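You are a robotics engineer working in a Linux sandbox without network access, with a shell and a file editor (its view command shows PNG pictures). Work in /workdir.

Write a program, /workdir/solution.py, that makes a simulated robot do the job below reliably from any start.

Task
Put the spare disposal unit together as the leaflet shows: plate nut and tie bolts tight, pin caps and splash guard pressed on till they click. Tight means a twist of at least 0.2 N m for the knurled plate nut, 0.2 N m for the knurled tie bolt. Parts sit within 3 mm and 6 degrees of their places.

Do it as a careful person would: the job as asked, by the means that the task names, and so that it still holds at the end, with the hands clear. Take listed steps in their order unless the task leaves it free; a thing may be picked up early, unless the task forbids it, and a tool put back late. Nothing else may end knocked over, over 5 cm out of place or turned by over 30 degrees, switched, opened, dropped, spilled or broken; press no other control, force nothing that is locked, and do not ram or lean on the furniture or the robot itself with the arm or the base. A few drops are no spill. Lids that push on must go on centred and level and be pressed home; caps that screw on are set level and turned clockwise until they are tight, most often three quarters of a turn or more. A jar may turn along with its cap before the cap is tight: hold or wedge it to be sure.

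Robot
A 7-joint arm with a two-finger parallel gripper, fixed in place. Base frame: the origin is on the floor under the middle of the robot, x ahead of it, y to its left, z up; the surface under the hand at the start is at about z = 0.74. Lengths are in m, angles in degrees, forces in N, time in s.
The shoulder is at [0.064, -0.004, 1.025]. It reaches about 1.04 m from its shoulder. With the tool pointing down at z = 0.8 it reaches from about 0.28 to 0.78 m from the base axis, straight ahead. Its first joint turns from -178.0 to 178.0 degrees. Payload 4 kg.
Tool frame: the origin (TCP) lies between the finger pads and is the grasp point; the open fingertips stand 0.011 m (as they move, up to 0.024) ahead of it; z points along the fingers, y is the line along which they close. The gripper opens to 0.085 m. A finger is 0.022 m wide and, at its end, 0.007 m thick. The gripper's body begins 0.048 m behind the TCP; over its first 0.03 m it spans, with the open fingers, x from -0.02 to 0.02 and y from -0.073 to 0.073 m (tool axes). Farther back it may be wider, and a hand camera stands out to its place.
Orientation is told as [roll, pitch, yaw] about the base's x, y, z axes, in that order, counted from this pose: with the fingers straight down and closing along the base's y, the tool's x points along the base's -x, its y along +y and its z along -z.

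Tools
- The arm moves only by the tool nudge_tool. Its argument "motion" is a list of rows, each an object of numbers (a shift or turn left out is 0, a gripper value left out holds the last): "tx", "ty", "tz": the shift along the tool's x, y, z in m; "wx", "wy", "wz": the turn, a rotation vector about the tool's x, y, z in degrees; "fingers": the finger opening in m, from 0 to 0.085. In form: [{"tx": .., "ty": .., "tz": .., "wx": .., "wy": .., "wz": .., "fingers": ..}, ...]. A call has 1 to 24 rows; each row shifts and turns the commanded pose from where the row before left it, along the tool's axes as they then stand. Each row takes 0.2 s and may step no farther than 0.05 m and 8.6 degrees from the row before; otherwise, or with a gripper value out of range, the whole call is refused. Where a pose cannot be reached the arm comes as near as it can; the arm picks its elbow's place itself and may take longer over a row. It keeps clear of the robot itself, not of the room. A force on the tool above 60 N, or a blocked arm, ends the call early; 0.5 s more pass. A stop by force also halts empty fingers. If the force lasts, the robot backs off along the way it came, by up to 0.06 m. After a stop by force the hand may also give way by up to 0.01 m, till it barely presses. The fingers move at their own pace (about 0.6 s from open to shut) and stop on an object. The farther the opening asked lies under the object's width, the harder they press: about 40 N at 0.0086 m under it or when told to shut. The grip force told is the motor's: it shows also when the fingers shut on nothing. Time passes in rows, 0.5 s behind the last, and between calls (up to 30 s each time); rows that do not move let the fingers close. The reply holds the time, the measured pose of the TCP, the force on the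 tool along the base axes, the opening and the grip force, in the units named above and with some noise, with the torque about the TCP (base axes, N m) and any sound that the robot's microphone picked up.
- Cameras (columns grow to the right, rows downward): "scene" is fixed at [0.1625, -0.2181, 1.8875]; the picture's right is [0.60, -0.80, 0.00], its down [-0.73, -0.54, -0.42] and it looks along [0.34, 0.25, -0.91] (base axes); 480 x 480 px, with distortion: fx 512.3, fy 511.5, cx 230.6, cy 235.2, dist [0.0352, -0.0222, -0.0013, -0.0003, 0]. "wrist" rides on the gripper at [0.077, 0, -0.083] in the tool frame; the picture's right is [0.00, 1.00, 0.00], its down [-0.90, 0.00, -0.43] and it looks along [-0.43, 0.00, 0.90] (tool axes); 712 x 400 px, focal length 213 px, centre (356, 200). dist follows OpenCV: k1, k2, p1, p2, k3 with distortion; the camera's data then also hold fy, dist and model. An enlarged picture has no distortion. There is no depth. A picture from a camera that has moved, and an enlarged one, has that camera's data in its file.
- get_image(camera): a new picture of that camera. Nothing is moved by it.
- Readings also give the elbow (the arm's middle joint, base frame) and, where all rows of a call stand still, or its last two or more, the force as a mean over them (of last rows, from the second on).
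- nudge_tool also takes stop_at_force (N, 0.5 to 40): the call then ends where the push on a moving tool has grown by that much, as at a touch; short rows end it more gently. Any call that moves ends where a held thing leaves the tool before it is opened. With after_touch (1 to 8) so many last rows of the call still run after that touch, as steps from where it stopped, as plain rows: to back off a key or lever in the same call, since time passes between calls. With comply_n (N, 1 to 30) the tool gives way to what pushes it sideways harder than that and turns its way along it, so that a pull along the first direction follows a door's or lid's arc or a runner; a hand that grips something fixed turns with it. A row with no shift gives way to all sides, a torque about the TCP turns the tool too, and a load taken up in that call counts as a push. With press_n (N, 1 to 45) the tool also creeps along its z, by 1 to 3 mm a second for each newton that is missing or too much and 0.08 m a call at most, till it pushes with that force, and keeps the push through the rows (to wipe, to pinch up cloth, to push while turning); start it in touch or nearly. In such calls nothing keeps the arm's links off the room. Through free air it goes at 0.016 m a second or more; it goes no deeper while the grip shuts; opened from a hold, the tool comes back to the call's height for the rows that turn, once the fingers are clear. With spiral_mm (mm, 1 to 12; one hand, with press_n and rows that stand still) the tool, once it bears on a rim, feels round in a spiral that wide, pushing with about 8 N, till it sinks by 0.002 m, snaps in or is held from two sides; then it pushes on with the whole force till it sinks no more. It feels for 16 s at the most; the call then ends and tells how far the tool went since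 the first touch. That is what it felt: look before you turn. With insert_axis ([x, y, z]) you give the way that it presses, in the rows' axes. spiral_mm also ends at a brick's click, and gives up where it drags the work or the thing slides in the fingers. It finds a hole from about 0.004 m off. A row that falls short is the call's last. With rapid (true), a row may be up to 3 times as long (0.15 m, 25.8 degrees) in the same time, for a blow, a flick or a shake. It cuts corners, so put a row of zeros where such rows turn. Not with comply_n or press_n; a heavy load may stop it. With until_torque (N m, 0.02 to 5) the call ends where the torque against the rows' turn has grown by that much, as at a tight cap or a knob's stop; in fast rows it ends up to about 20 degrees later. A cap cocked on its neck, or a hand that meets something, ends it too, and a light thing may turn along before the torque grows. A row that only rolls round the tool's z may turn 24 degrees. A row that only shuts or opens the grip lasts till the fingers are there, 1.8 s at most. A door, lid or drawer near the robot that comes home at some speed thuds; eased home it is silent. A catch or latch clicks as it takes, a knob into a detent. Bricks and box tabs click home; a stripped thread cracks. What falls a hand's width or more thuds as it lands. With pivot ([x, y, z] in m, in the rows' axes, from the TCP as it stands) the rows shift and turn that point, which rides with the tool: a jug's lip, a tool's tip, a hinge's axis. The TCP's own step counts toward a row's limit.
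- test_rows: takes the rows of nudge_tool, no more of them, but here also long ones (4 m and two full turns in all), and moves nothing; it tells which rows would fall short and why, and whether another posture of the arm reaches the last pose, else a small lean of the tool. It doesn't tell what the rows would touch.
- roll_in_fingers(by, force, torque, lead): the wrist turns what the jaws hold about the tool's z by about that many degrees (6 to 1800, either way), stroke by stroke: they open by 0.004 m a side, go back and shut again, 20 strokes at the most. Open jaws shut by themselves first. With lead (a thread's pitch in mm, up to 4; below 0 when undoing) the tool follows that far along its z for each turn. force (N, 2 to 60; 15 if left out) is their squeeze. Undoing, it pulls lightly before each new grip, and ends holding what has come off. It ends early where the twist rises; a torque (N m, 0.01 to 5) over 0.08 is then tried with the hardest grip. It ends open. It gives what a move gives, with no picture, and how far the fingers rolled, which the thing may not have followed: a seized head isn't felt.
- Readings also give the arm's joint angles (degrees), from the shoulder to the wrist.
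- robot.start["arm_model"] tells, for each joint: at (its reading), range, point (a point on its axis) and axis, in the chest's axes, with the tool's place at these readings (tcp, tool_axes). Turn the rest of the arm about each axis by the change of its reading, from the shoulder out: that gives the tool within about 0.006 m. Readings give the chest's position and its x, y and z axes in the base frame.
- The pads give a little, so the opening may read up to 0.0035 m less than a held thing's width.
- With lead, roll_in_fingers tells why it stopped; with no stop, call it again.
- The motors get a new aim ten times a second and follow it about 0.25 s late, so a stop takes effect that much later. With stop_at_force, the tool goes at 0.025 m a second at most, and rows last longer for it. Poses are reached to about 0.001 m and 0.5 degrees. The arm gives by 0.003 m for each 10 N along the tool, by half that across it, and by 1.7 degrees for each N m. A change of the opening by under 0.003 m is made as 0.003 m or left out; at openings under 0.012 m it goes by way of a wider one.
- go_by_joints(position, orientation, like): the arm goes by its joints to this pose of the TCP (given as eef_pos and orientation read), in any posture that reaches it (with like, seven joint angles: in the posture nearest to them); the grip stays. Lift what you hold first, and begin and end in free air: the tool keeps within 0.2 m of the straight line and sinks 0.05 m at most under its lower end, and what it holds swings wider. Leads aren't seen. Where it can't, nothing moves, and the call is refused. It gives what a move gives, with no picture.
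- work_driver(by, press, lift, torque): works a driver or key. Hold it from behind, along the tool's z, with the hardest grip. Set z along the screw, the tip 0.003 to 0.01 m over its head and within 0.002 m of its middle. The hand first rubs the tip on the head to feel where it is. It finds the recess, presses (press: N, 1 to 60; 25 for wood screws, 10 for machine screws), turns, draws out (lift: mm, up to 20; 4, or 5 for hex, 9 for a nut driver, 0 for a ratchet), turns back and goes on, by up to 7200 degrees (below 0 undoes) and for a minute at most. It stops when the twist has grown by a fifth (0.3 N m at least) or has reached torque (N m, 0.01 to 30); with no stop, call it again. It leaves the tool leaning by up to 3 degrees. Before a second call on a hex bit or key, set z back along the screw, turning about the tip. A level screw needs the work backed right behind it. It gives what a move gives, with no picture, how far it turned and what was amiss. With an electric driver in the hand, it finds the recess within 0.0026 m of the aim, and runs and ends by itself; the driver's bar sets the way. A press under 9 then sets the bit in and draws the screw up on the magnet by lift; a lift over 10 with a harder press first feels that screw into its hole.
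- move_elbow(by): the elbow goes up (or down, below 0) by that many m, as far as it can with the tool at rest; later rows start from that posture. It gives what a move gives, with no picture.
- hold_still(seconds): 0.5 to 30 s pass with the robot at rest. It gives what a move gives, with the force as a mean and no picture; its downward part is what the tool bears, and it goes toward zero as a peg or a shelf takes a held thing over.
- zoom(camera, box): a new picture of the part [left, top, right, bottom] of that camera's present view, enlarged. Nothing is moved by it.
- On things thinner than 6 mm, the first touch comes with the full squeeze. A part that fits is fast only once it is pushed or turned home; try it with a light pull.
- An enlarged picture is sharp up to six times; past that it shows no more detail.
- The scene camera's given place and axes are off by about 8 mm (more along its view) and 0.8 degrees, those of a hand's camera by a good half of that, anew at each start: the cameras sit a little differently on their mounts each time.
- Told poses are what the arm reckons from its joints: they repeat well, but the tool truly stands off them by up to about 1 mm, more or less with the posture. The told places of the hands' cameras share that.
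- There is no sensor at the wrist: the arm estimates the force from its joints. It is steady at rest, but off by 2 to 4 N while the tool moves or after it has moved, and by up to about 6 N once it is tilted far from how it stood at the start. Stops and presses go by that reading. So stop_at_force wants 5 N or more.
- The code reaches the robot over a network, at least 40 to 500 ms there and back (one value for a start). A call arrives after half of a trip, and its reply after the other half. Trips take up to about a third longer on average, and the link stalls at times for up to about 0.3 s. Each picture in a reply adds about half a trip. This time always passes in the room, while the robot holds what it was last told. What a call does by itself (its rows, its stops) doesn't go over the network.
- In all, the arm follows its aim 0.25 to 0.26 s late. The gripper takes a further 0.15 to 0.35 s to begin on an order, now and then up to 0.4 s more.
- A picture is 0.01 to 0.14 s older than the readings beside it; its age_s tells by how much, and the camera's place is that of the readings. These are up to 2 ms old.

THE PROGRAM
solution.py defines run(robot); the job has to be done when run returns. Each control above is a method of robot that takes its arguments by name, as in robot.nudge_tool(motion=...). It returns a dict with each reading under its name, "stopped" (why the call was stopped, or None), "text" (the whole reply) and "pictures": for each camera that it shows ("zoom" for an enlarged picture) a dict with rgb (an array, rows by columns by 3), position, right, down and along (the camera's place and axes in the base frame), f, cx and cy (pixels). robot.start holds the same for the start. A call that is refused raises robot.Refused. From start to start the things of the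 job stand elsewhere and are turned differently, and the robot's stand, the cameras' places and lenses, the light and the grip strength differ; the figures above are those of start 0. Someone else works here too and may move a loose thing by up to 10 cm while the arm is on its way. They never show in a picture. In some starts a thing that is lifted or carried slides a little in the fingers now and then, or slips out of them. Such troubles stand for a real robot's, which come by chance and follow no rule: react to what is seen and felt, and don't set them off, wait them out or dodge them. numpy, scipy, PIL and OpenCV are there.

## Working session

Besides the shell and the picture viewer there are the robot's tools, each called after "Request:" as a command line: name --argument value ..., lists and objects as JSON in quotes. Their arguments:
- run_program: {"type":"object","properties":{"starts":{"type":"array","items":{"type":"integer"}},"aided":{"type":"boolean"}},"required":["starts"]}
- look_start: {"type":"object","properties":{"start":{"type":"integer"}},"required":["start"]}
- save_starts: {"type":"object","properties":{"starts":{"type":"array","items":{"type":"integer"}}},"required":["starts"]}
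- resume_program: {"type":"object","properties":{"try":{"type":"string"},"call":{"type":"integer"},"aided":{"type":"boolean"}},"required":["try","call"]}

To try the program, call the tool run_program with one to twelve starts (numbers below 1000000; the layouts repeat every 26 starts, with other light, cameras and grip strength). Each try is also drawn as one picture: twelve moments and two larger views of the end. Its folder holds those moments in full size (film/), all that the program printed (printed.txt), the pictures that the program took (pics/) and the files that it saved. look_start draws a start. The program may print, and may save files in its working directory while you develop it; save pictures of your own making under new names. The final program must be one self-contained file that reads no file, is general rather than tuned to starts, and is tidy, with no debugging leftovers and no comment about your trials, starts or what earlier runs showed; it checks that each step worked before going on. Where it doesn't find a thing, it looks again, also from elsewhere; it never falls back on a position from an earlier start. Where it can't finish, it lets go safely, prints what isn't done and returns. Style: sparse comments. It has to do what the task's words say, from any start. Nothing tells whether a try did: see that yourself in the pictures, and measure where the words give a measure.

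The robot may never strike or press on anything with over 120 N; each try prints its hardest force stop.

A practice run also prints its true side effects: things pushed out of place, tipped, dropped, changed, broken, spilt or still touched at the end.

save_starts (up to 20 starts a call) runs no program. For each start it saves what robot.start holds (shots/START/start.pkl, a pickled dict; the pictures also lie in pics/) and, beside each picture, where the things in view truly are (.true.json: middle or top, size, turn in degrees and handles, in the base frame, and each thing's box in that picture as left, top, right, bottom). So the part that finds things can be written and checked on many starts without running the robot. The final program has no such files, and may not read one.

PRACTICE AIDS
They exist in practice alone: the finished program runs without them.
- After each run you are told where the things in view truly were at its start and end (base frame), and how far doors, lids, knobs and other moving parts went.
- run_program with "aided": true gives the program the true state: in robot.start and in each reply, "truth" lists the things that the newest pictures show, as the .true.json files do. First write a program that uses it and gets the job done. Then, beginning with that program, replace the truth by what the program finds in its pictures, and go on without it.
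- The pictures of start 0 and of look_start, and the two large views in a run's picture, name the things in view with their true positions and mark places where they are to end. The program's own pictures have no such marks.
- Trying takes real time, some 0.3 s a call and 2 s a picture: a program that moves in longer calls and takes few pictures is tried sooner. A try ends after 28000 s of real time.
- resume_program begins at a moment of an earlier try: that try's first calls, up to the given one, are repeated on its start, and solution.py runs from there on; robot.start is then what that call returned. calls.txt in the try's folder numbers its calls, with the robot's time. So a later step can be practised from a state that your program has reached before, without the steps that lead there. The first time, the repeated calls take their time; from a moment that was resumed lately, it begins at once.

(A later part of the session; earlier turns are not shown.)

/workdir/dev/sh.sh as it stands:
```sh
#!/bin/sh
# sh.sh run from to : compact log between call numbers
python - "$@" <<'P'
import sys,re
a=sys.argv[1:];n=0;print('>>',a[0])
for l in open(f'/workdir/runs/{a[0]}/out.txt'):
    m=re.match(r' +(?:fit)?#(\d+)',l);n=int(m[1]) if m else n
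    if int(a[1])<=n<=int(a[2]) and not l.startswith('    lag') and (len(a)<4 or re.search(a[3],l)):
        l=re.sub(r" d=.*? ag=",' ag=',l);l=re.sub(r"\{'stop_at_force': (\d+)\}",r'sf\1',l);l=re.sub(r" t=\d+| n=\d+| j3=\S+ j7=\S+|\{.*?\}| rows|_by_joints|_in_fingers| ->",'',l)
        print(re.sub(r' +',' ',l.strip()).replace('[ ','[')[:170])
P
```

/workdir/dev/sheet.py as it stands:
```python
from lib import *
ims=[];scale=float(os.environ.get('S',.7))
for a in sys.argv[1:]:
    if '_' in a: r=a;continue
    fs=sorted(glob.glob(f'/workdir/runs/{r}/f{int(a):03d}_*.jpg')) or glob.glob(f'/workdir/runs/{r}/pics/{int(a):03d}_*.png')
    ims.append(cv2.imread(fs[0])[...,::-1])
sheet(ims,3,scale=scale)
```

View /tmp/b.png

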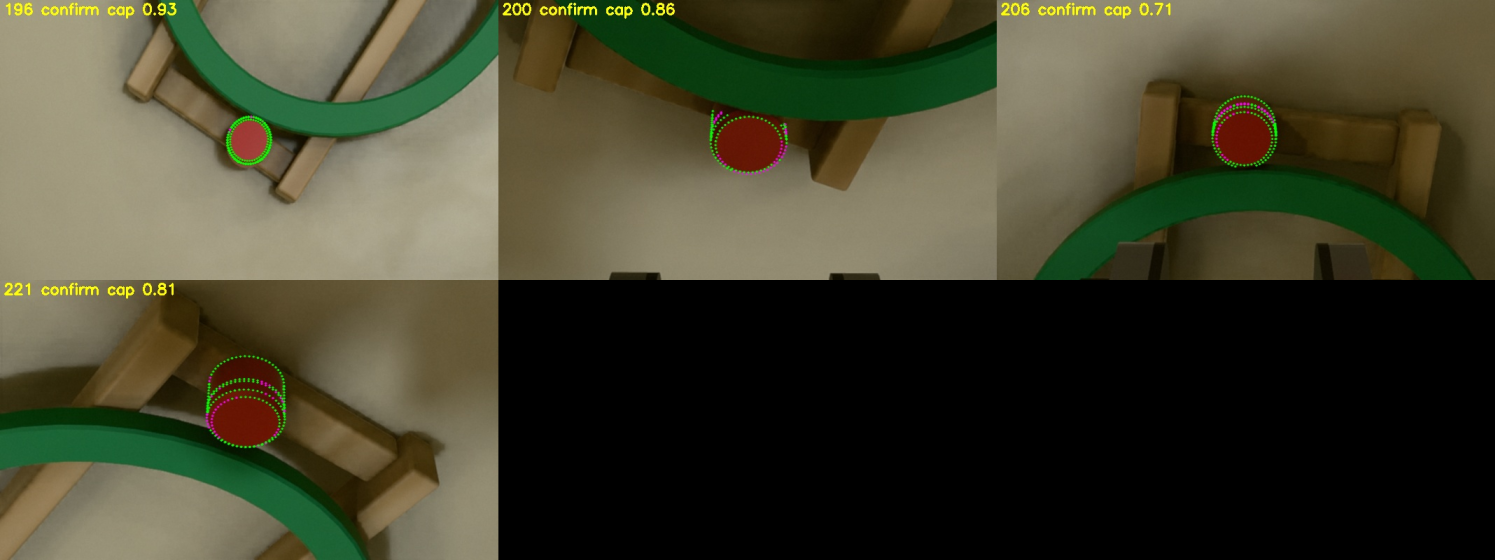

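View /tmp/a.png

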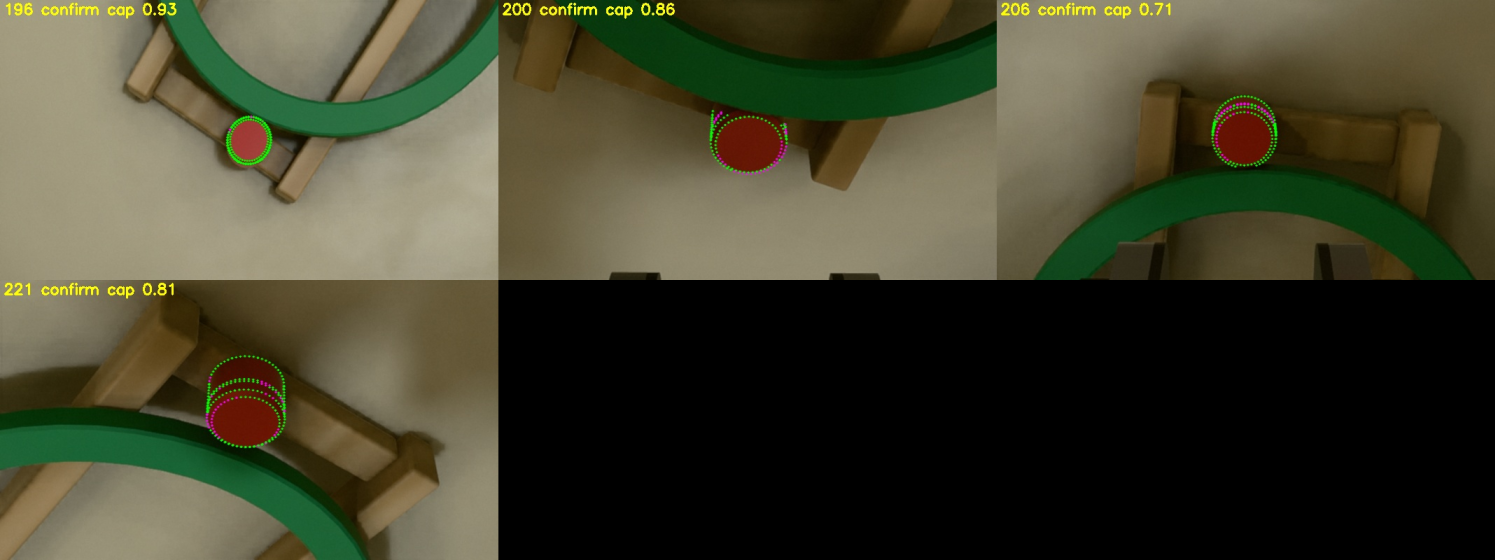

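```bash
cd /workdir/dev; export PYTHONPATH=.:$PYTHONPATH; ls ../runs/035_start125 | grep -E '^f(1[2-9]|2[0-4]|59|60|61|62)' | tr '\n' ' '; python sheet.py 035_start125 600 752 763 $(ls ../runs/035_start125 | grep -E '^f(12|13)' | cut -c2-4 | uniq | head -6); grep -h "inspect bolt" ../runs/035*/out.txt | awk '{print $1}' | uniq | wc -l; for d in ../runs/035*; do echo $d $(grep "inspect bolt" $d/out.txt | sed 's/.*fit#\([0-9]*\).* ag=\([0-9.]*\).*/\1 \2/' | awk '!s[$1]++{printf "%s ",$2}'); done
```

```text
f121_lug.jpg f130_lug.jpg f139_lug.jpg f139_lugb.jpg f141_lug.jpg f141_lugb.jpg f142_plate.jpg f147_lug.jpg f152_lug.jpg f153_lug.jpg f154_lug.jpg f158_lug.jpg f159_lug.jpg f163_lug.jpg f164_lug.jpg f165_lug.jpg f169_lug.jpg f170_lug.jpg f171_lug.jpg f175_lug.jpg f189_lug.jpg f203_lug.jpg f217_lug.jpg f231_lug.jpg f247_lug.jpg f590_motor.jpg f595_bolt.jpg f595_boltb.jpg f596_motor.jpg f601_bolt.jpg f601_boltb.jpg f608_bolt.jpg f618_bolt.jpg f618_boltb.jpg f621_bolt.jpg f621_boltb.jpg f622_hopper.jpg 117
../runs/035_start103 0.87 0.92 0.54 0.52 0.44 0.59 0.57 0.61 0.49 0.59 0.58
../runs/035_start115 0.87 0.91 0.87 0.60 0.54 0.67 0.58 0.57 0.66 0.60 0.68
../runs/035_start116
../runs/035_start117 0.73 0.76 0.84 0.54 0.56 0.55 0.53 0.60 0.61 0.58 0.53
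../runs/035_start118 0.86 0.87 0.89 0.60 0.60 0.67 0.68 0.63 0.70 0.61 0.70
../runs/035_start119 0.77 0.84 0.63 0.56 0.65 0.58 0.65 0.56 0.62 0.54 0.60
../runs/035_start120 0.84 0.89 0.90 0.64 0.68 0.64 0.63 0.62 0.59 0.64 0.64
../runs/035_start121 0.87 0.93 0.87 0.60 0.55 0.62 0.64 0.64 0.62 0.67 0.68
../runs/035_start122 0.83 0.94 0.90 0.62 0.64 0.69 0.65 0.69 0.67 0.55 0.68
../runs/035_start123 0.83 0.89 0.90 0.63 0.62 0.60 0.67 0.65 0.63 0.59 0.63
../runs/035_start124 0.66 0.59 0.64 0.52 0.64 0.60 0.55 0.58 0.60 0.57 0.64
../runs/035_start125 0.83 0.33 0.82 0.83 0.87 0.46 0.30Traceback (most recent call last):
  File "/workdir/dev/sheet.py", line 6, in <module>
    ims.append(cv2.imread(fs[0])[...,::-1])
                          ~~^^^
IndexError: list index out of range
```

View /tmp/a.png

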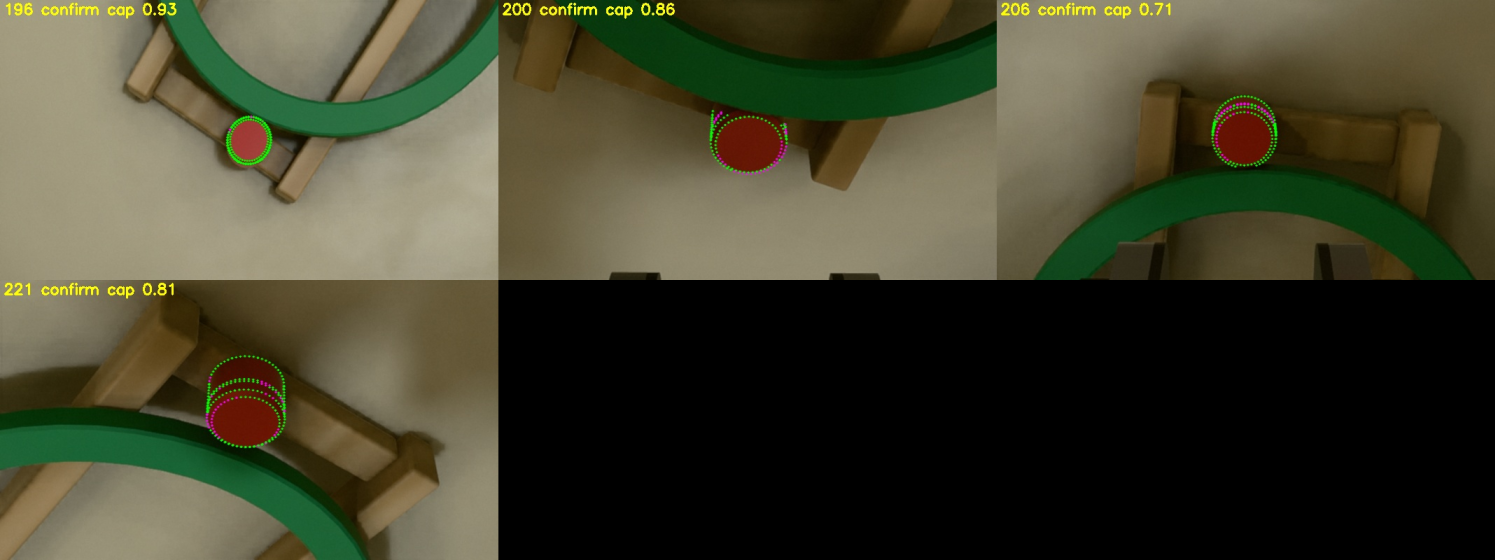

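```bash
cd /workdir/dev; export PYTHONPATH=.:$PYTHONPATH; python sheet.py 035_start125 601 752 763 121 163 175 189 247 608 && echo ok;  ./sh.sh 035_start125 119 216 'fit|plan|TROUBLE in (install|pick)|==|f=' | cut -c1-150 | grep -v -E 'check_grasp|sight|inspect' | head -60; ./sh.sh 035_start125 594 627 | cut -c1-130 | grep -v check_grasp
```

```text
ok
>> 035_start125
fit#121 confirm lug [571.16 258.67 740.09] tilt 0.0 yaw 163.5 ag=0.86
#124 1 f=17.8 [571.1 258.5 765.7] F[-0.6, 1.0, -2.2] w=17.3/0
TROUBLE in install the fingers did not close on it
== recover (call 124, real 769)
#125 1 f=25.3 [571.1 258.5 765.7] F[-0.7, 1.1, -2.1] w=25.3/0
== install lug (call 126, real 770)
plan lug [478.67 372.72 740. ] tilt 0.0 yaw 161.9 pick lean 0 q=[42. 51. 0. 81. -0. 48. -60.] place lean 0 q=[8. 39. 0. 87. 0. 55. -98.] 0.0s
#127 3 f=36.8 [571.1 258.5 865.1] F[-1.6, 2.0, -1.0] w=37.2/0
fit#130 confirm lug [478.38 373.04 740.02] tilt 0.0 yaw 161.8 ag=0.90
#133 1 f=17.8 [478.3 373.4 765.5] F[0.4, 0.2, -2.0] w=26.8/34
#145 1 f=34.8 [573.5 69.2 863.9] F[-0.7, -0.1, -0.4] w=35.2/0
== install lug (call 147, real 797)
== search lug (call 147, real 797)
#148 2 f=85.0 [572.9 69.1 898.3] F[1.4, 1.8, -2.0] w=84.7/0
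fit#152 confirm lug [583.84 196.03 739.91] tilt 0.0 yaw 157.5 ag=0.82
fit#153 confirm lug [759.63 484.22 761.31] tilt 98.6 yaw 139.5 ag=0.55
fit#154 confirm lug [759.65 387.6 752.02] tilt 0.0 yaw -2.5 ag=0.36
fit#158 confirm lug [583.45 196.19 739.69] tilt 0.0 yaw 156.1 ag=0.79
fit#159 confirm lug [751.95 272.91 758.42] tilt 90.0 yaw -6.4 ag=0.44
fit#163 confirm lug [674.75 361.47 751.96] tilt 0.0 yaw 106.7 ag=0.23
fit#164 confirm lug [669.87 356.46 758.47] tilt 90.0 yaw 116.5 ag=0.40
fit#165 confirm lug [654.99 357.2 760.02] tilt 38.5 yaw 99.2 ag=0.45
fit#169 confirm lug [583.7 196. 740.1] tilt 0.0 yaw 156.9 ag=0.79
fit#170 confirm lug [676.45 361.45 739.99] tilt 0.0 yaw 101.8 ag=0.41
fit#171 confirm lug [676.51 361.47 739.98] tilt 0.0 yaw 101.6 ag=0.41
plan lug None 0.2s
== regrasp lug (call 171, real 833)
plan lug [583.84 196.03 739.91] tilt 0.0 yaw 157.5 pick lean 22 q=[28. 63. 0. 57. 14. 78. -146.] place lean 22 q=[33. 60. 0. 64. 20. 69. -132.] 0.2s
#172 2 f=22.9 [495.3 221.4 984.2] F[1.6, 0.9, -2.1] w=23.2/0
fit#175 confirm lug [583.94 196.61 740.25] tilt 0.0 yaw 156.8 ag=0.93
#178 1 f=3.9 [586.2 202.1 769. ] F[-1.7, 0.3, -2.2] w=13.1/28
== set_down (call 179, real 843)
#184 1 f=20.9 [583.1 225.6 769.2] F[-0.3, 0.5, -1.4] w=20.7/0
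plan lug None 0.2s
== regrasp lug (call 185, real 853)
plan lug [583. 220. 740.] tilt 0.0 yaw 180.0 pick lean 8 q=[27. 54. 0. 75. 9. 55. 58.] place lean 8 q=[27. 54. 0. 75. 9. 55. 58.] 0.5s
#186 4 f=22.9 [583. 225.2 865.1] F[-0.7, -0.2, -2.9] w=23.9/0
fit#189 confirm lug [582.59 219.09 739.03] tilt 0.0 yaw -179.8 ag=0.95
#192 1 f=3.9 [582.8 220.1 766.4] F[1.1, 0.6, -1.0] w=12.7/30
== set_down (call 193, real 868)
#198 1 f=20.9 [582.9 220.9 768.2] F[-1.4, 1.6, -2.1] w=20.7/0
plan lug None 0.2s
== regrasp lug (call 199, real 876)
plan lug [583. 220. 740.] tilt 0.0 yaw 180.0 pick lean 8 q=[27. 54. 0. 75. 9. 55. 58.] place lean 8 q=[27. 54. 0. 75. 9. 55. 58.] 0.2s
#200 4 f=22.9 [583. 220.8 865.1] F[0.1, -0.6, -1.4] w=23.9/0
fit#203 confirm lug [582.41 218.92 739.04] tilt 0.0 yaw 179.7 ag=0.96
#206 1 f=3.9 [582. 220. 767.] F[-1.2, 1.2, -1.3] w=13.1/31
== set_down (call 207, real 885)
#212 1 f=20.9 [582.6 221.3 768.7] F[-1.1, 1.2, -0.9] w=20.7/0
plan lug None 0.5s
== regrasp lug (call 213, real 892)
plan lug [583. 220. 740.] tilt 0.0 yaw 180.0 pick lean 8 q=[27. 54. 0. 75. 9. 55. 58.] place lean 8 q=[27. 54. 0. 75. 9. 55. 58.] 0.3s
#214 4 f=22.9 [582.7 221.2 865.1] F[1.0, 0.3, -0.9] w=23.9/0
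>> 035_start125
#594 1 sf8 [614.4 169.9 949.3] F[0.8, 0.0, -1.7] w=24.9/37
fit#596 sight motor [573.61 100.55 740.11] tilt 0.0 yaw -90.0 ag=0.67
#597 2 [611.7 169.1 947.2] F[1.5, 4.0, -2.8] w=24.9/38
#598 4 sf8 [613.1 170.4 941.5] F[3.8, 5.8, -0.5] w=24.9/38
DEPTH bolt [1.29 2.42 1.98]
#599 1 f=33.0 [613.1 170.4 941.4] F[-0.3, 2.0, -1.5] w=33.6/0
#600 4 [611.2 167.6 975.3] F[0.3, 1.2, -1.2] w=33.6/0
fit#601 inspect bolt [613.64 169.97 842.54] tilt 0.3 yaw -44.7 ag=0.33
fit#601 inspect bolt [614.06 162.79 844.4 ] tilt 6.1 yaw -44.5 ag=0.43
TROUBLE in install it is not seen in its place
== recover (call 601, real 1492)
#602 1 f=41.6 [611.3 167.6 975.2] F[0.1, 1.3, -1.4] w=41.6/0
#603 4 [611.5 168.4 1015.2] F[-0.3, 0.8, -1.3] w=41.6/0
== install bolt (call 603, real 1494)
plan bolt [500.08 -225.85 742.58] tilt 82.6 yaw 95.4 pick lean 23 q=[-3. 42. 0. 112. 47. 32. -123.] place lean 60 q=[45. 40. 0. 10
#604 2 f=35.0 [611.5 168.3 1015. ] F[-0.4, 0.9, -1.3] w=34.8/0
#605 go [580.1 -4.3 988.4] F[0.6, -2.1, -1.0] w=34.8/0
#606 go [492.2 -141.6 964.6] F[0.3, -0.1, -1.6] w=34.8/0
#607 7 [492.3 -141.4 814.1] F[-0.5, -0.3, -1.9] w=34.8/0
fit#608 confirm bolt [497.75 -225.77 742.75] tilt 82.6 yaw 95.7 ag=0.78
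sure 0.83
#609 2 [489.1 -141.3 801.4] F[-1.3, -0.8, -1.1] w=34.8/0
#610 7 sf8 [489.5 -141.4 769.7] F[-1.6, -1.5, -1.0] w=34.8/0
#611 1 f=16.0 [489.5 -141.5 769.6] F[-1.7, -1.3, -1.0] w=24.9/37
#612 4 [489.2 -141.8 814.7] F[-1.2, 0.5, -3.3] w=24.9/37
#613 3 [504.5 -83.2 814. ] F[-0.9, -3.2, -3.5] w=24.9/38
#614 9 [504.3 -83.7 1045.6] F[0.3, -0.4, -2.8] w=24.9/38
#615 go [563.8 0.4 1039.7] F[-1.3, 0.5, -2.6] w=24.9/38
#616 go [600.2 177.4 1044.8] F[1.7, -2.2, -1.7] w=24.9/38
#617 2 [600.6 177.5 1035.4] F[1.3, -1.9, -3.0] w=24.9/37
#619 5 sf8 [600.4 177.6 1016.9] F[1.9, -1.0, -0.9] w=24.9/37 stopped in row 5 (force) STOP
#620 2 sf13 [600.1 177.5 1016.8] F[0.6, -1.1, 6.0] w=24.9/38
fit#622 sight hopper [573.6 99.42 849.33] tilt 0.1 yaw 30.1 ag=0.42
#623 3 [600.9 176.5 1009.2] F[0.9, -3.8, 21.7] w=24.9/37
#624 14 sf8 [598.2 178. 981.2] F[1.3, -2.4, -1.9] w=13.7/0 heard: thud| stopped in row 7: the held thing left the tool; the comman
#625 1 sf13 [598.3 177.9 981.2] F[1.3, -2.6, -1.9] w=16.7/0
#626 22 sf8 [597.7 177.6 951.1] F[1.4, -3.1, -2.0] w=16.7/0 stopped in row 20 (force) STOP
#627 6 sf13 [597.3 177.8 951. ] F[1.1, -3.0, -1.2] w=16.7/0 stopped in row 6 (force) STOP
DEPTH bolt [-2.31 0.77 11.09]
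TROUBLE in install it slipped out of the fingers
== recover (call 627, real 1541)
```

View /tmp/a.png

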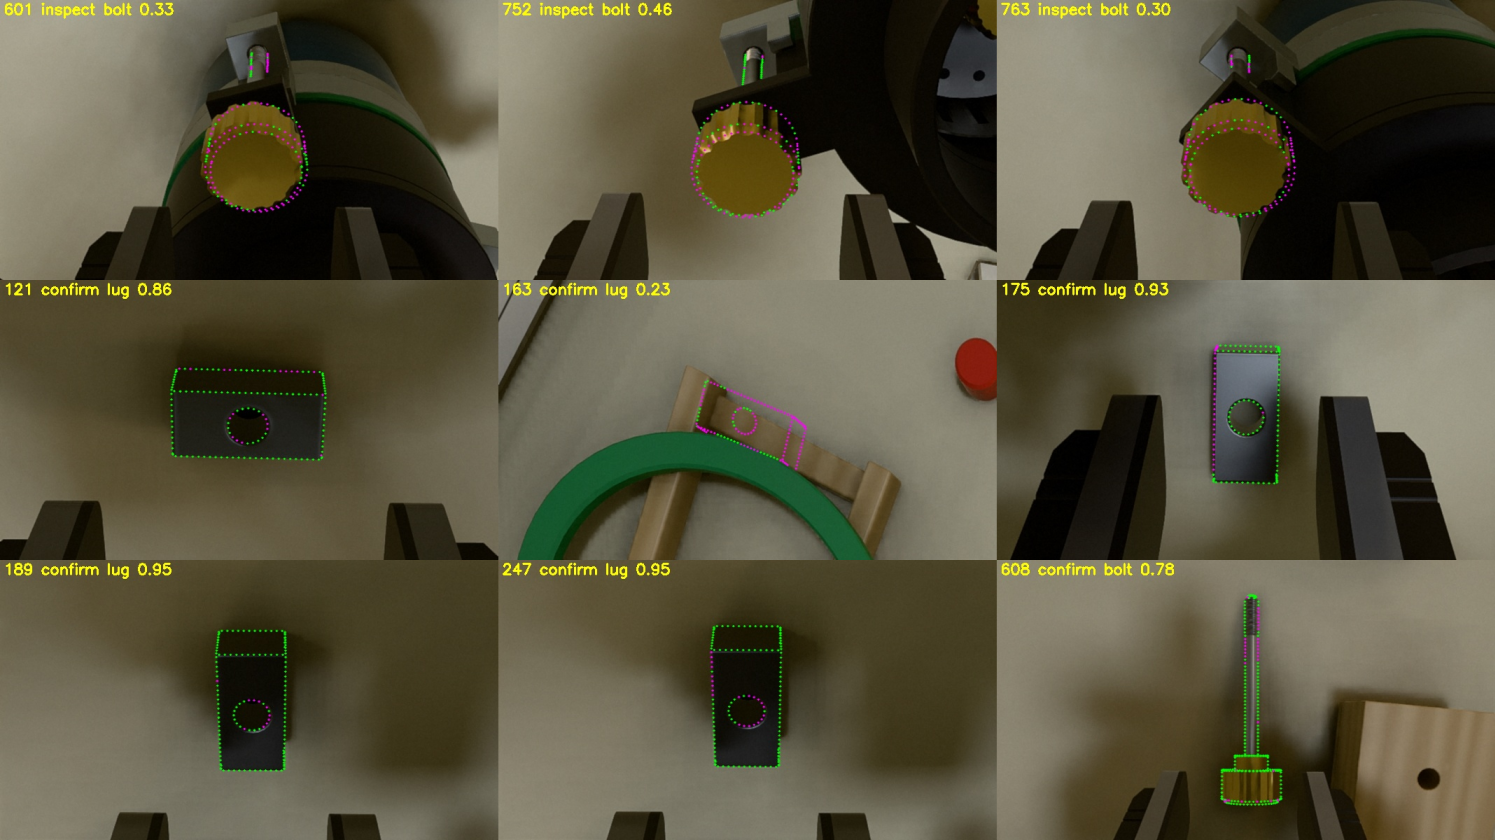

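```bash
cd /workdir/dev; export PYTHONPATH=.:$PYTHONPATH; grep -E "calib|sight (motor|plate|hopper)|inspect (nut|lug|plate|hopper|ring)" ../runs/035_start125/out.txt | sed 's/ d=.*ag=/ ag=/' | cut -c1-120 | head -32; ./sh.sh 035_start125 812 823 | cut -c1-170; ./sh.sh 035_start125 313 350 'plan|==' | cut -c1-170; cat ../src/b_parts.py | sed -n 1,175p
```

```text
 calib [2.91 2.08 4.36] [ 0.15 -0.36 -0.29] [574.53  99.81 739.98] tilt 0.0 yaw -90.0
 fit#50 sight motor [574.37  99.82 740.19] tilt 0.0 yaw -90.0 ag=0.84 n=609 
 fit#71 sight motor [574.54  99.88 740.04] tilt 0.0 yaw -90.0 ag=0.82 n=494 
 fit#76 inspect plate [574.23  99.44 833.25] tilt 0.1 yaw -90.0 ag=0.88 n=428 
 fit#92 sight motor [574.71  99.75 739.91] tilt 0.0 yaw -90.0 ag=0.82 n=621 
 fit#97 inspect nut [574.62  99.88 858.51] tilt 0.4 yaw 0.1 ag=0.73 n=222 
 fit#108 inspect nut [574.3   99.59 849.17] tilt 0.3 yaw -90.0 ag=0.62 n=222 
 fit#117 inspect nut [575.2   99.82 849.45] tilt 1.0 yaw -90.0 ag=0.75 n=222 
 fit#142 sight plate [574.23  99.8  833.04] tilt 0.1 yaw -91.9 ag=0.81 n=186 
 fit#147 inspect lug [573.33  67.9  836.87] tilt 0.4 yaw 88.0 ag=0.98 n=101 
 fit#345 sight plate [574.14  99.39 832.87] tilt 0.1 yaw -91.9 ag=0.98 n=331 
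 fit#350 inspect lug [574.65 130.09 836.06] tilt 1.0 yaw -92.0 ag=0.83 n=103 
 fit#365 sight plate [574.11  99.35 833.08] tilt 0.1 yaw -91.9 ag=0.78 n=193 
 fit#387 sight plate [574.37  99.47 833.17] tilt 0.1 yaw -91.4 ag=0.96 n=368 
 fit#409 sight motor [574.56  99.74 739.94] tilt 0.0 yaw -90.0 ag=0.81 n=445 
 fit#414 inspect ring [575.03  99.86 824.91] tilt 0.2 yaw -29.8 ag=0.82 n=510 
 fit#414 inspect ring [573.94 100.17 828.4 ] tilt 4.0 yaw -31.1 ag=0.50 n=523 
 fit#431 sight motor [574.51  99.76 740.07] tilt 0.0 yaw -90.0 ag=0.80 n=261 
 fit#451 sight motor [574.31  99.54 739.79] tilt 0.0 yaw -90.0 ag=0.61 n=57 
 fit#456 inspect hopper [574.53 100.17 850.27] tilt 0.1 yaw 30.1 ag=0.76 n=534 
 fit#473 sight hopper [574.19 100.29 849.62] tilt 0.1 yaw 30.1 ag=0.56 n=238 
 fit#480 sight motor [574.39  99.94 739.27] tilt 0.0 yaw -90.0 ag=0.89 n=123 
 fit#529 sight hopper [574.67 100.65 850.23] tilt 0.1 yaw 30.1 ag=0.76 n=189 
 fit#536 sight hopper [574.39 100.71 850.32] tilt 0.1 yaw 30.1 ag=0.79 n=190 
 fit#543 sight hopper [574.61 100.65 850.3 ] tilt 0.1 yaw 30.1 ag=0.80 n=186 
 fit#550 sight motor [574.56  99.71 740.01] tilt 0.0 yaw -90.0 ag=0.67 n=93 
 fit#556 sight motor [574.01 100.11 740.14] tilt 0.0 yaw -90.0 ag=0.70 n=92 
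 fit#563 sight motor [574.18 100.11 740.01] tilt 0.0 yaw -90.0 ag=0.69 n=98 
 fit#569 sight motor [573.85 100.36 740.08] tilt 0.0 yaw -90.0 ag=0.70 n=97 
 fit#576 sight motor [573.72 100.05 740.26] tilt 0.0 yaw -90.0 ag=0.65 n=94 
 fit#583 sight motor [573.87 100.51 739.99] tilt 0.0 yaw -90.0 ag=0.75 n=107 
 fit#590 sight motor [573.93 100.56 739.99] tilt 0.0 yaw -90.0 ag=0.82 n=110 
>> 035_start125
fit#812 confirm bolt [295.17 210.66 742.59] tilt 82.6 yaw -162.2 ag=0.22
sure 0.07
fit#813 confirm bolt [614.7 170.08 841.96] tilt 3.7 yaw -90.0 ag=0.49
sure 0.33
fit#813 propped bolt [270.77 -63.17 821.25] tilt 121.6 yaw -82.4 ag=0.35
fit#813 propped bolt [270.5 -61.84 822.31] tilt 121.6 yaw -72.1 ag=0.37
fit#813 propped bolt [250.29 -14.28 737.77] tilt 50.6 yaw -1.0 ag=0.34
fit#813 propped bolt [305.68 -70.05 737.68] tilt 56.4 yaw -5.5 ag=0.34
fit#813 propped bolt [612.72 170.58 835.47] tilt 0.3 yaw 0.0 ag=0.72
fit#813 propped bolt [612.88 170.44 835.48] tilt 0.1 yaw -0.0 ag=0.72
fit#813 propped bolt [611.07 165.42 835.64] tilt 3.5 yaw -0.1 ag=0.69
fit#813 propped bolt [593.03 171.95 837.87] tilt 14.0 yaw -0.2 ag=0.56
plan bolt [612.88 170.44 835.48] tilt 0.1 yaw -0.0 pick lean 0 q=[17. 42. 0. 66. -0. 73. -107.] place lean 0 q=[17. 41. 0. 65. -0. 73. -107.] 0.5s
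#814 2 f=35.0 [413.1 238.7 1051.3] F[0.0, -0.9, -2.5] w=34.8/0
#815 go [612.9 169.6 979.7] F[-0.1, -1.0, -1.7] w=34.8/0
#816 2 [612.7 169.7 980.5] F[-0.4, -1.0, -1.3] w=34.8/0
fit#817 confirm bolt [613.46 169.23 835.96] tilt 0.8 yaw -0.0 ag=0.55
sure 0.58
#818 2 [612.9 171.1 967.6] F[-1.0, -1.0, -1.2] w=34.8/0
#819 7 sf8 [613.1 171. 935.1] F[-0.3, -1.4, -2.2] w=34.8/0
#820 1 f=16.0 [613.1 171. 936.1] F[-0.4, -0.9, -2.0] w=24.9/31
#821 4 [607.6 171.2 941.2] F[-0.7, 3.6, -10.9] w=25.3/30 stops so far: 1| stopped in row 4: the arm was blocked; the commanded pose is now the measured one STOP
TROUBLE in install a move fell short (stopped in row 4: the arm was blocked; the commanded pose is now the measured one)
TROUBLE in screw_in a move fell short (stopped in row 4: the arm was blocked; the commanded pose is now the measured one)
== recover (call 821, real 3107)
#822 9 [608.7 167.1 992.4] F[-0.2, -0.2, -1.4] w=15.6/0 stops so far: 1| stopped in row 4: the held thing left the tool; the commanded pose is now the measured one STOP
TROUBLE in recover a move fell short (stopped in row 4: the held thing left the tool; the commanded pose is now the measured one)
== recover (call 822, real 3110)
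#823 1 f=33.0 [608.7 167. 992.2] F[-0.4, -0.3, -1.8] w=32.9/0 stops so far: 1
>> 035_start125
== recover (call 313, real 1002)
== install lug (call 315, real 1003)
plan lug None 0.2s
== regrasp lug (call 315, real 1004)
plan lug [613. 220. 740.] tilt 0.0 yaw 180.0 pick lean 15 q=[29. 60. 0. 62. 14. 66. 54.] place lean 15 q=[30. 48. 0. 90. 23. 36. 102.] 0.3s
== set_down (call 323, real 1011)
plan lug [583. 220. 740.] tilt 0.0 yaw -120.0 pick lean 15 q=[27. 61. 0. 61. 8. 72. -151.] place lean 15 q=[22. 44. 0. 77. 15. 66. -121.] 0.1s
== install cap (call 350, real 1053)
plan cap [714.48 161. 740. ] tilt 0.0 yaw 0.0 pick lean 0 q=[14. 66. 0. 47. -0. 67. -119.] place lean 0 q=[8. 37. 0. 86. -0. 57. -114.] 0.2s
# ---------------------------------------------------------------- the parts

TABLE = 740.0
EARS = (30, 150, 270)
EAR_RADIUS = 80.0
PIN_RADIUS = 31.0
BLOCK_HOLES = (0, -60, 60)


def motor_shape():
    s = Shape(2.5).tube(52, 61.6, 0, 103.4, rims=False).tube(53.5, 61.6, 100, 105, rims=False)
    s.tube(0, 60, 0, 86.2, rims=False).box((50, 96), (-17, 17), (52, 86), -30, edges=False)
    s.barrels.clear()
    s.tube(0, 4.95, 86, 121, rims=False)
    s.circle(61.55, 105).circle(53.47, 105).circle(52, 103.35).circle(52, 86.35).circle(4, 122)
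    for ear in EARS:
        R = rotz(ear)
        s.box((61, 88.9), (-9.85, 9.85), (88.1, 105), ear).circle(3.7, 105, polar(EAR_RADIUS, ear))
        for side in (1, -1):
            s.box((64.75, 72), sorted((3.75 * side, 9.85 * side)), (105, 119), ear, edges=False)
            s.box((64.75, 72), sorted((6.2 * side, 9.85 * side)), (105, 123.8), ear, edges=False)
            prong = [(3.75 * side, 105), (3.75 * side, 119), (6.2 * side, 123.8), (9.85 * side, 123.8),
                     (9.85 * side, 105)]
            for a, b in zip(prong, prong[1:]):
                s.line(R @ (64.75, *a), R @ (72, *a))
                for x in (64.75, 72):
                    s.line(R @ (x, *a), R @ (x, *b))
    return s


def plate_shape():
    s = Shape(2.0).tube(5.3, 44.7, 0, 4, rims=False).tube(6.2, 14, 3, 15, rims=False)
    s.circle(44.7, 0.3).circle(44.6, 4).circle(14, 4).circle(13.9, 15).circle(6.25, 15)
    for side in (0, 180):
        s.tube(0, 2.95, 4, 21.2, polar(PIN_RADIUS, side), rims=False).circle(2.15, 22, polar(PIN_RADIUS, side))
        for dot in range(50, 131, 20):
            s.circle(2, 4, polar(36.1, side + dot))
    return s


def nut_shape():
    s = Shape(1.0).tube(0, 12.5, 0, 17.5, rims=False).tube(0, 10.8, 0, 20, rims=False)
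    s.barrels = [(np.zeros(2), 12.95, 1, 17.5)]
    return s.circle(12.7, 0.4).circle(12.83, 17.8).circle(10.92, 20).circle(6, 0)


def cap_shape():
    s = Shape(0.8).tube(0, 7, 0.9, 10.1, rims=False).tube(0, 6.1, 0.9, 11, rims=False).tube(4.05, 6.1, 0, 1, rims=False)
    del s.barrels[1:]
    for r, z in ((3.15, 0.9), (4.05, 0), (7, 0.9), (7, 7.25), (7, 7.8), (7, 10.1), (6.1, 11)):
        s.circle(r, z)
    return s


def slotted_shape():
    s = Shape(2.5).bevelled(47.5, 51.45, 0, 35, 0.6, 0.6)
    s.spacing = 5.0
    for slot, r in itertools.product(range(0, 360, 15), (47.3, 51.55)):
        corners = [rotz(slot) @ (r, y, z) for y, z in ((-1.8, 9), (1.8, 9), (1.8, 26), (-1.8, 26), (-1.8, 9))]
        for a, b in zip(corners, corners[1:]):
            s.line(a, b)
    return s


def hopper_shape():
    s = Shape(2.5).tube(52.3, 60.75, 0, 50, rims=False).tube(38.2, 60.75, 48, 54, rims=False)
    s.tube(38.2, 42.95, 53, 85.7, rims=False)
    s.circle(60.75, 0.2).circle(60.75, 54).circle(42.95, 54).circle(42.85, 85.7).circle(38.2, 85.7)
    for ear in EARS:
        s.box((59.7, 90.85), (-10.7, 10.7), (48, 54), ear).circle(3.85, 54, polar(EAR_RADIUS, ear))
        s.box((60, 71), (-2.7, 2.7), (0, 48), ear)
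    return s


def guard_shape():
    s = Shape(2.5).tube(43.3, 48.45, 0.3, 15.6, rims=False).tube(22.8, 48, 11.5, 16, rims=False)
    s.barrels.pop()
    s.circle(48.45, 0.3).circle(48.45, 15.6).circle(22, 14.9).circle(22, 12.3).circle(45, 0.3)
    for slit, y in itertools.product(range(0, 360, 45), (-0.7, 0.7)):
        s.line(rotz(slit) @ (23, y, 16), rotz(slit) @ (40, y, 16))
    return s


def bolt_shape():
    s = Shape(1.5).tube(0, 2.92, 1.4, 16.5, rims=False).tube(0, 2.75, 16.5, 69, rims=False)
    s.tube(0, 6.95, 69, 75).tube(0, 12.35, 75, 86.7).tube(0, 11, 80, 88, rims=False).circle(11, 88)
    return s.circle(1.7, 0).circle(1.65, 0).circle(1.6, 0)


def block_shape():
    s = Shape(3.0).box((-85, 85), (-25, 25), (0, 40))
    for x in BLOCK_HOLES:
        s.circle(3.7, 40, (x, 0))
    return s


def rack_shape():
    s = Shape(3.0)
    for side in (0, 180):
        s.box((-75, 75), (26, 34), (0, 12), side).box((62, 72), (-26, 26), (0, 4), side, edges=False)
    return s


def leaflet_shape():
    s, R = Shape(6.0), rot([-30, 0, 0])
    s.box((-215, 215), (0, 12), (0, 308), edges=False, lean=30)
    for depth in (30, 60, 90, 120):
        s.box((-215, 215), (depth, 165), (0, 1.7 * depth), edges=False)
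    for height in (0, 97, 186, 308):
        s.line(R @ (-215, 0, height), R @ (215, 0, height))
    for x in (-215, 215):
        s.line((x, 0, 0), R @ (x, 0, 308))
    return s


SHAPES = {
    "motor": motor_shape(),
    "seal": Shape(1.2).bevelled(5.35, 15, 0, 8, 1, 0.6),
    "plate": plate_shape(),
    "nut": nut_shape(),
    "lug": Shape(1.0).box((-6.45, 6.45), (-13.4, 13.4), (0.1, 9.85)).circle(3.5, 9.85),
    "cap": cap_shape(),
    "ring": slotted_shape(),
    "gasket": Shape(2.5).tube(52, 62, 0.5, 5.2),
    "hopper": hopper_shape(),
    "bolt": bolt_shape(),
    "mount": Shape(2.5).bevelled(43.65, 55.6, 0, 9, 1, 0),
    "guard": guard_shape(),
    "block": block_shape(),
    "rack": rack_shape(),
    "leaflet": leaflet_shape(),
}
HEAD = Shape(1.5).tube(0, 12.35, 74, 88)
OUTLET = Shape(1.5).tube(0, 14, 62, 88, rims=False).tube(0, 16.5, 88, 96)
OUTLET_PLACE = pose([0, 0, 69], rotz(-30) @ rot([0, 90, 0]))


# ---------------------------------------------------------------- the hand

MOUNT = pose([76.9, 0, -82.9], rot([-20, -20, 88.37]))


def finger_tip(opening):
    """How far the fingertips stand ahead of the TCP; they swing on links."""
    return math.sqrt(57.5 ** 2 - (opening / 2 - 5.7) ** 2) - 33.1


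def finger_shape(opening):
    s, y, tip = Shape(3.0), opening / 2, finger_tip(opening)
    for side in (0, 180):
        s.box((-11, 11), (y, y + 8), (tip - 38, tip - 3.5), side, edges=False)
        s.box((-8.7, 8.7), (y, y + 8), (tip - 38, tip), side, edges=False)
        s.box((-8, 8), (y + 4, y + 15), (tip - 38, tip - 7), side, edges=False)
        s.box((-20, 20), (y + 2, y + 34), (tip - 90, tip - 38), side, edges=False)
    return s


def hand_balls(opening):
    """Balls (x, y, z, radius) that make up the hand, in the tool's frame."""
    y, tip = opening / 2, finger_tip(opening)
    finger = [(x, y + out, tip - up, 0) for x in (-11, -5.5, 0, 5.5, 11) for out in (0, 7.5)
              for up in (0, 6, 14, 24, 36)]
    finger += [(x, y + 7.5, tip - up, 5) for x in (-3, 3) for up in (13, 20, 28, 36)]
    for x in (-8, 8):
        finger += [(x, y + 8, tip - 45, 10), (x, y + 25, tip - 51, 11), (x, y / 2 + 43, tip / 2 - 63, 14),
                   (x, 60, -75, 15), (x, y / 2 + 10, tip / 2 - 62, 14)]
    body = [(0, 0, -100, 42), (0, 0, -135, 45), *((*polar(30, a, -96), 13) for a in range(0, 360, 45))]
    body += [(0, 0, -back, 55) for back in (180, 225, 270, 310)]
    plug = [(-out, side, -87, 4.5) for out in (40, 46, 52) for side in (-13, -6.5, 0, 6.5, 13)]
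    plug += [(-45, side, -back, 13) for side in (-7, 7) for back in (97, 108, 120)]
    cameras = [(82, 0, -95, 30), (50, 0, -110, 22), *((58, side, -152, 24) for side in (-28, 0, 28))]
    return np.vstack([finger, np.array(finger) * [1, -1, 1, 1], body, plug, cameras])
```

```bash
cd /workdir/dev; export PYTHONPATH=.:$PYTHONPATH; ./sh.sh 035_start125 468 566 | grep -v -E 'check_grasp|plan|sure|confirm' | cut -c1-130 | awk 'NR<22 || /#5[2-6]/ || /DEPTH/'; python sheet.py 035_start125 480 529 543 549 550 596
```

```text
>> 035_start125
#468 go [600.5 16.7 1039.2] F[-0.8, 0.1, -2.7] w=24.9/37
#469 2 [600.5 16.9 1039.2] F[-0.8, -0.1, -3.0] w=24.9/38
#471 5 sf8 [599.8 16.6 1014.6] F[0.3, -1.2, -2.4] w=24.9/37
fit#473 sight hopper [574.19 100.29 849.62] tilt 0.1 yaw 30.1 ag=0.56
#474 3 [599.2 16.6 996.3] F[1.5, 0.5, -0.6] w=24.9/37
#475 6 sf8 [599.7 17. 985.7] F[1.1, 0.6, -2.3] w=24.9/37
#476 22 sf8 [599.9 17. 942.8] F[-0.4, 1.0, -1.8] w=24.9/37
DEPTH bolt [0.16 0.52 -0.48]
#478 1 sf8 [600.1 15.8 940.5] F[0.3, 0.4, -3.0] w=24.9/37
fit#480 sight motor [574.39 99.94 739.27] tilt 0.0 yaw -90.0 ag=0.89
#481 2 [600.1 17.3 937.3] F[0.4, 1.1, -3.1] w=24.9/37
#482 4 sf8 [600.2 16.6 931.8] F[-0.3, 0.7, 0.9] w=24.9/37
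DEPTH bolt [0.45 0.55 1.13]
#483 1 f=33.0 [600.2 16.4 929.6] F[0.0, 1.0, -1.4] w=33.6/0
#484 4 [600.3 16.8 965.7] F[1.1, 0.0, -1.1] w=33.6/0
fit#485 inspect bolt [614.01 30.14 841.38] tilt 0.0 yaw 60.0 ag=0.83
fit#485 inspect bolt [621.06 36.95 845.14] tilt 9.9 yaw 60.3 ag=0.67
truth []
== install bolt (call 485, real 1272)
== regrasp bolt (call 485, real 1273)
DEPTH bolt [0.65 -0.16 -0.71]
#520 1 f=16.0 [429.6 -105. 845.4] F[-0.2, -0.5, -1.0] w=24.9/37
#521 4 [429.5 -105.8 891.3] F[-0.8, 0.0, -1.5] w=24.9/37
#522 8 [429.3 -104.9 1071.6] F[0.6, -0.7, -1.9] w=24.9/37
#523 go [550.6 2.7 1081.8] F[-0.8, 0.3, -3.6] w=24.9/37
#524 go [613.8 169.9 1070.5] F[0.5, 0.5, -1.4] w=24.9/37
#525 2 [614.1 169.6 1047.7] F[0.2, -1.4, -2.9] w=24.9/37
#527 5 sf8 [613.2 169.1 1022.7] F[-0.5, 0.4, -2.2] w=24.9/37
fit#529 sight hopper [574.67 100.65 850.23] tilt 0.1 yaw 30.1 ag=0.76
#530 3 [614.3 168.9 1005.5] F[0.1, 1.0, -1.8] w=24.9/37
#531 6 sf8 [614.2 169.2 1004.4] F[-1.6, 0.6, 0.6] w=24.9/37 stopped in row 6 (force) STOP
#532 5 sf13 [614.2 169.9 1004.3] F[-1.2, 1.0, 0.1] w=24.9/38 stopped in row 5 (force) STOP
DEPTH bolt [0.24 0.58 52.54]
#533 4 [613.8 169.5 1025.1] F[-0.1, 0.0, -3.3] w=24.9/37
#534 1 sf8 [613.7 169.4 1022.2] F[-0.1, -0.3, -3.7] w=24.9/37
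fit#536 sight hopper [574.39 100.71 850.32] tilt 0.1 yaw 30.1 ag=0.79
#537 3 [613. 168.7 1004.7] F[-0.1, 0.2, -2.2] w=24.9/38
#538 6 sf8 [613.2 168.9 1004.3] F[-0.8, -0.7, 0.1] w=24.9/38 stopped in row 5 (force) STOP
#539 5 sf13 [613.8 169.9 1004.2] F[-1.0, -0.1, 0.7] w=24.9/37 stopped in row 5 (force) STOP
DEPTH bolt [0.66 0.98 52.58]
#540 4 [613. 168.5 1025. ] F[-0.8, -0.3, -2.4] w=24.9/37
#541 1 sf8 [613. 168.3 1021.9] F[-1.6, 0.6, -1.7] w=24.9/37
fit#543 sight hopper [574.61 100.65 850.3 ] tilt 0.1 yaw 30.1 ag=0.80
#544 3 [613.7 168.8 1004.6] F[-2.3, -0.4, -1.5] w=24.9/38
#545 6 sf8 [613.7 169.5 993.9] F[-2.1, 0.8, -2.4] w=24.9/38
#546 22 sf8 [614.4 169.8 952.3] F[0.1, 0.5, -0.6] w=24.9/38
DEPTH bolt [0.6 0.5 0.84]
#548 1 sf8 [613.6 168.8 949.6] F[0.3, 0.2, -1.1] w=24.9/37
fit#550 sight motor [574.56 99.71 740.01] tilt 0.0 yaw -90.0 ag=0.67
#551 2 [613.8 168.7 946.8] F[-0.2, -0.3, -1.2] w=24.9/37
#552 4 sf8 [614.2 168.4 941.4] F[-2.4, -0.6, 0.2] w=24.9/37
DEPTH bolt [0.84 0.69 2.29]
#553 3 [614.1 168.5 953.3] F[1.3, 1.2, -1.4] w=24.9/38
#554 1 sf8 [613.4 168.4 948.8] F[0.9, 2.1, -1.1] w=24.9/37
fit#556 sight motor [574.01 100.11 740.14] tilt 0.0 yaw -90.0 ag=0.70
#557 2 [613.1 167.8 945.9] F[2.0, 0.8, -0.3] w=24.9/37
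#558 4 sf8 [613.1 168.1 944.7] F[0.2, -0.4, 0.2] w=24.9/37 stopped in row 4 (force) STOP
#559 3 sf13 [613.3 168.3 944.6] F[-1.0, -1.0, 6.9] w=24.9/38
DEPTH bolt [0.28 0.03 5.22]
#560 3 [612.6 168.4 952.1] F[2.5, 2.2, -2.0] w=24.9/37
#561 1 sf8 [613.1 168.5 948.5] F[2.0, 1.4, -1.6] w=24.9/38
fit#563 sight motor [574.18 100.11 740.01] tilt 0.0 yaw -90.0 ag=0.69
#564 2 [613.8 168.7 946.1] F[1.2, -0.8, -1.6] w=24.9/37
#565 4 sf8 [614. 169.2 941.4] F[0.0, -0.2, 1.3] w=24.9/37
DEPTH bolt [0.14 0.28 2.21]
#566 3 [614.2 169.1 952.1] F[-1.0, 0.0, -3.1] w=24.9/38
```

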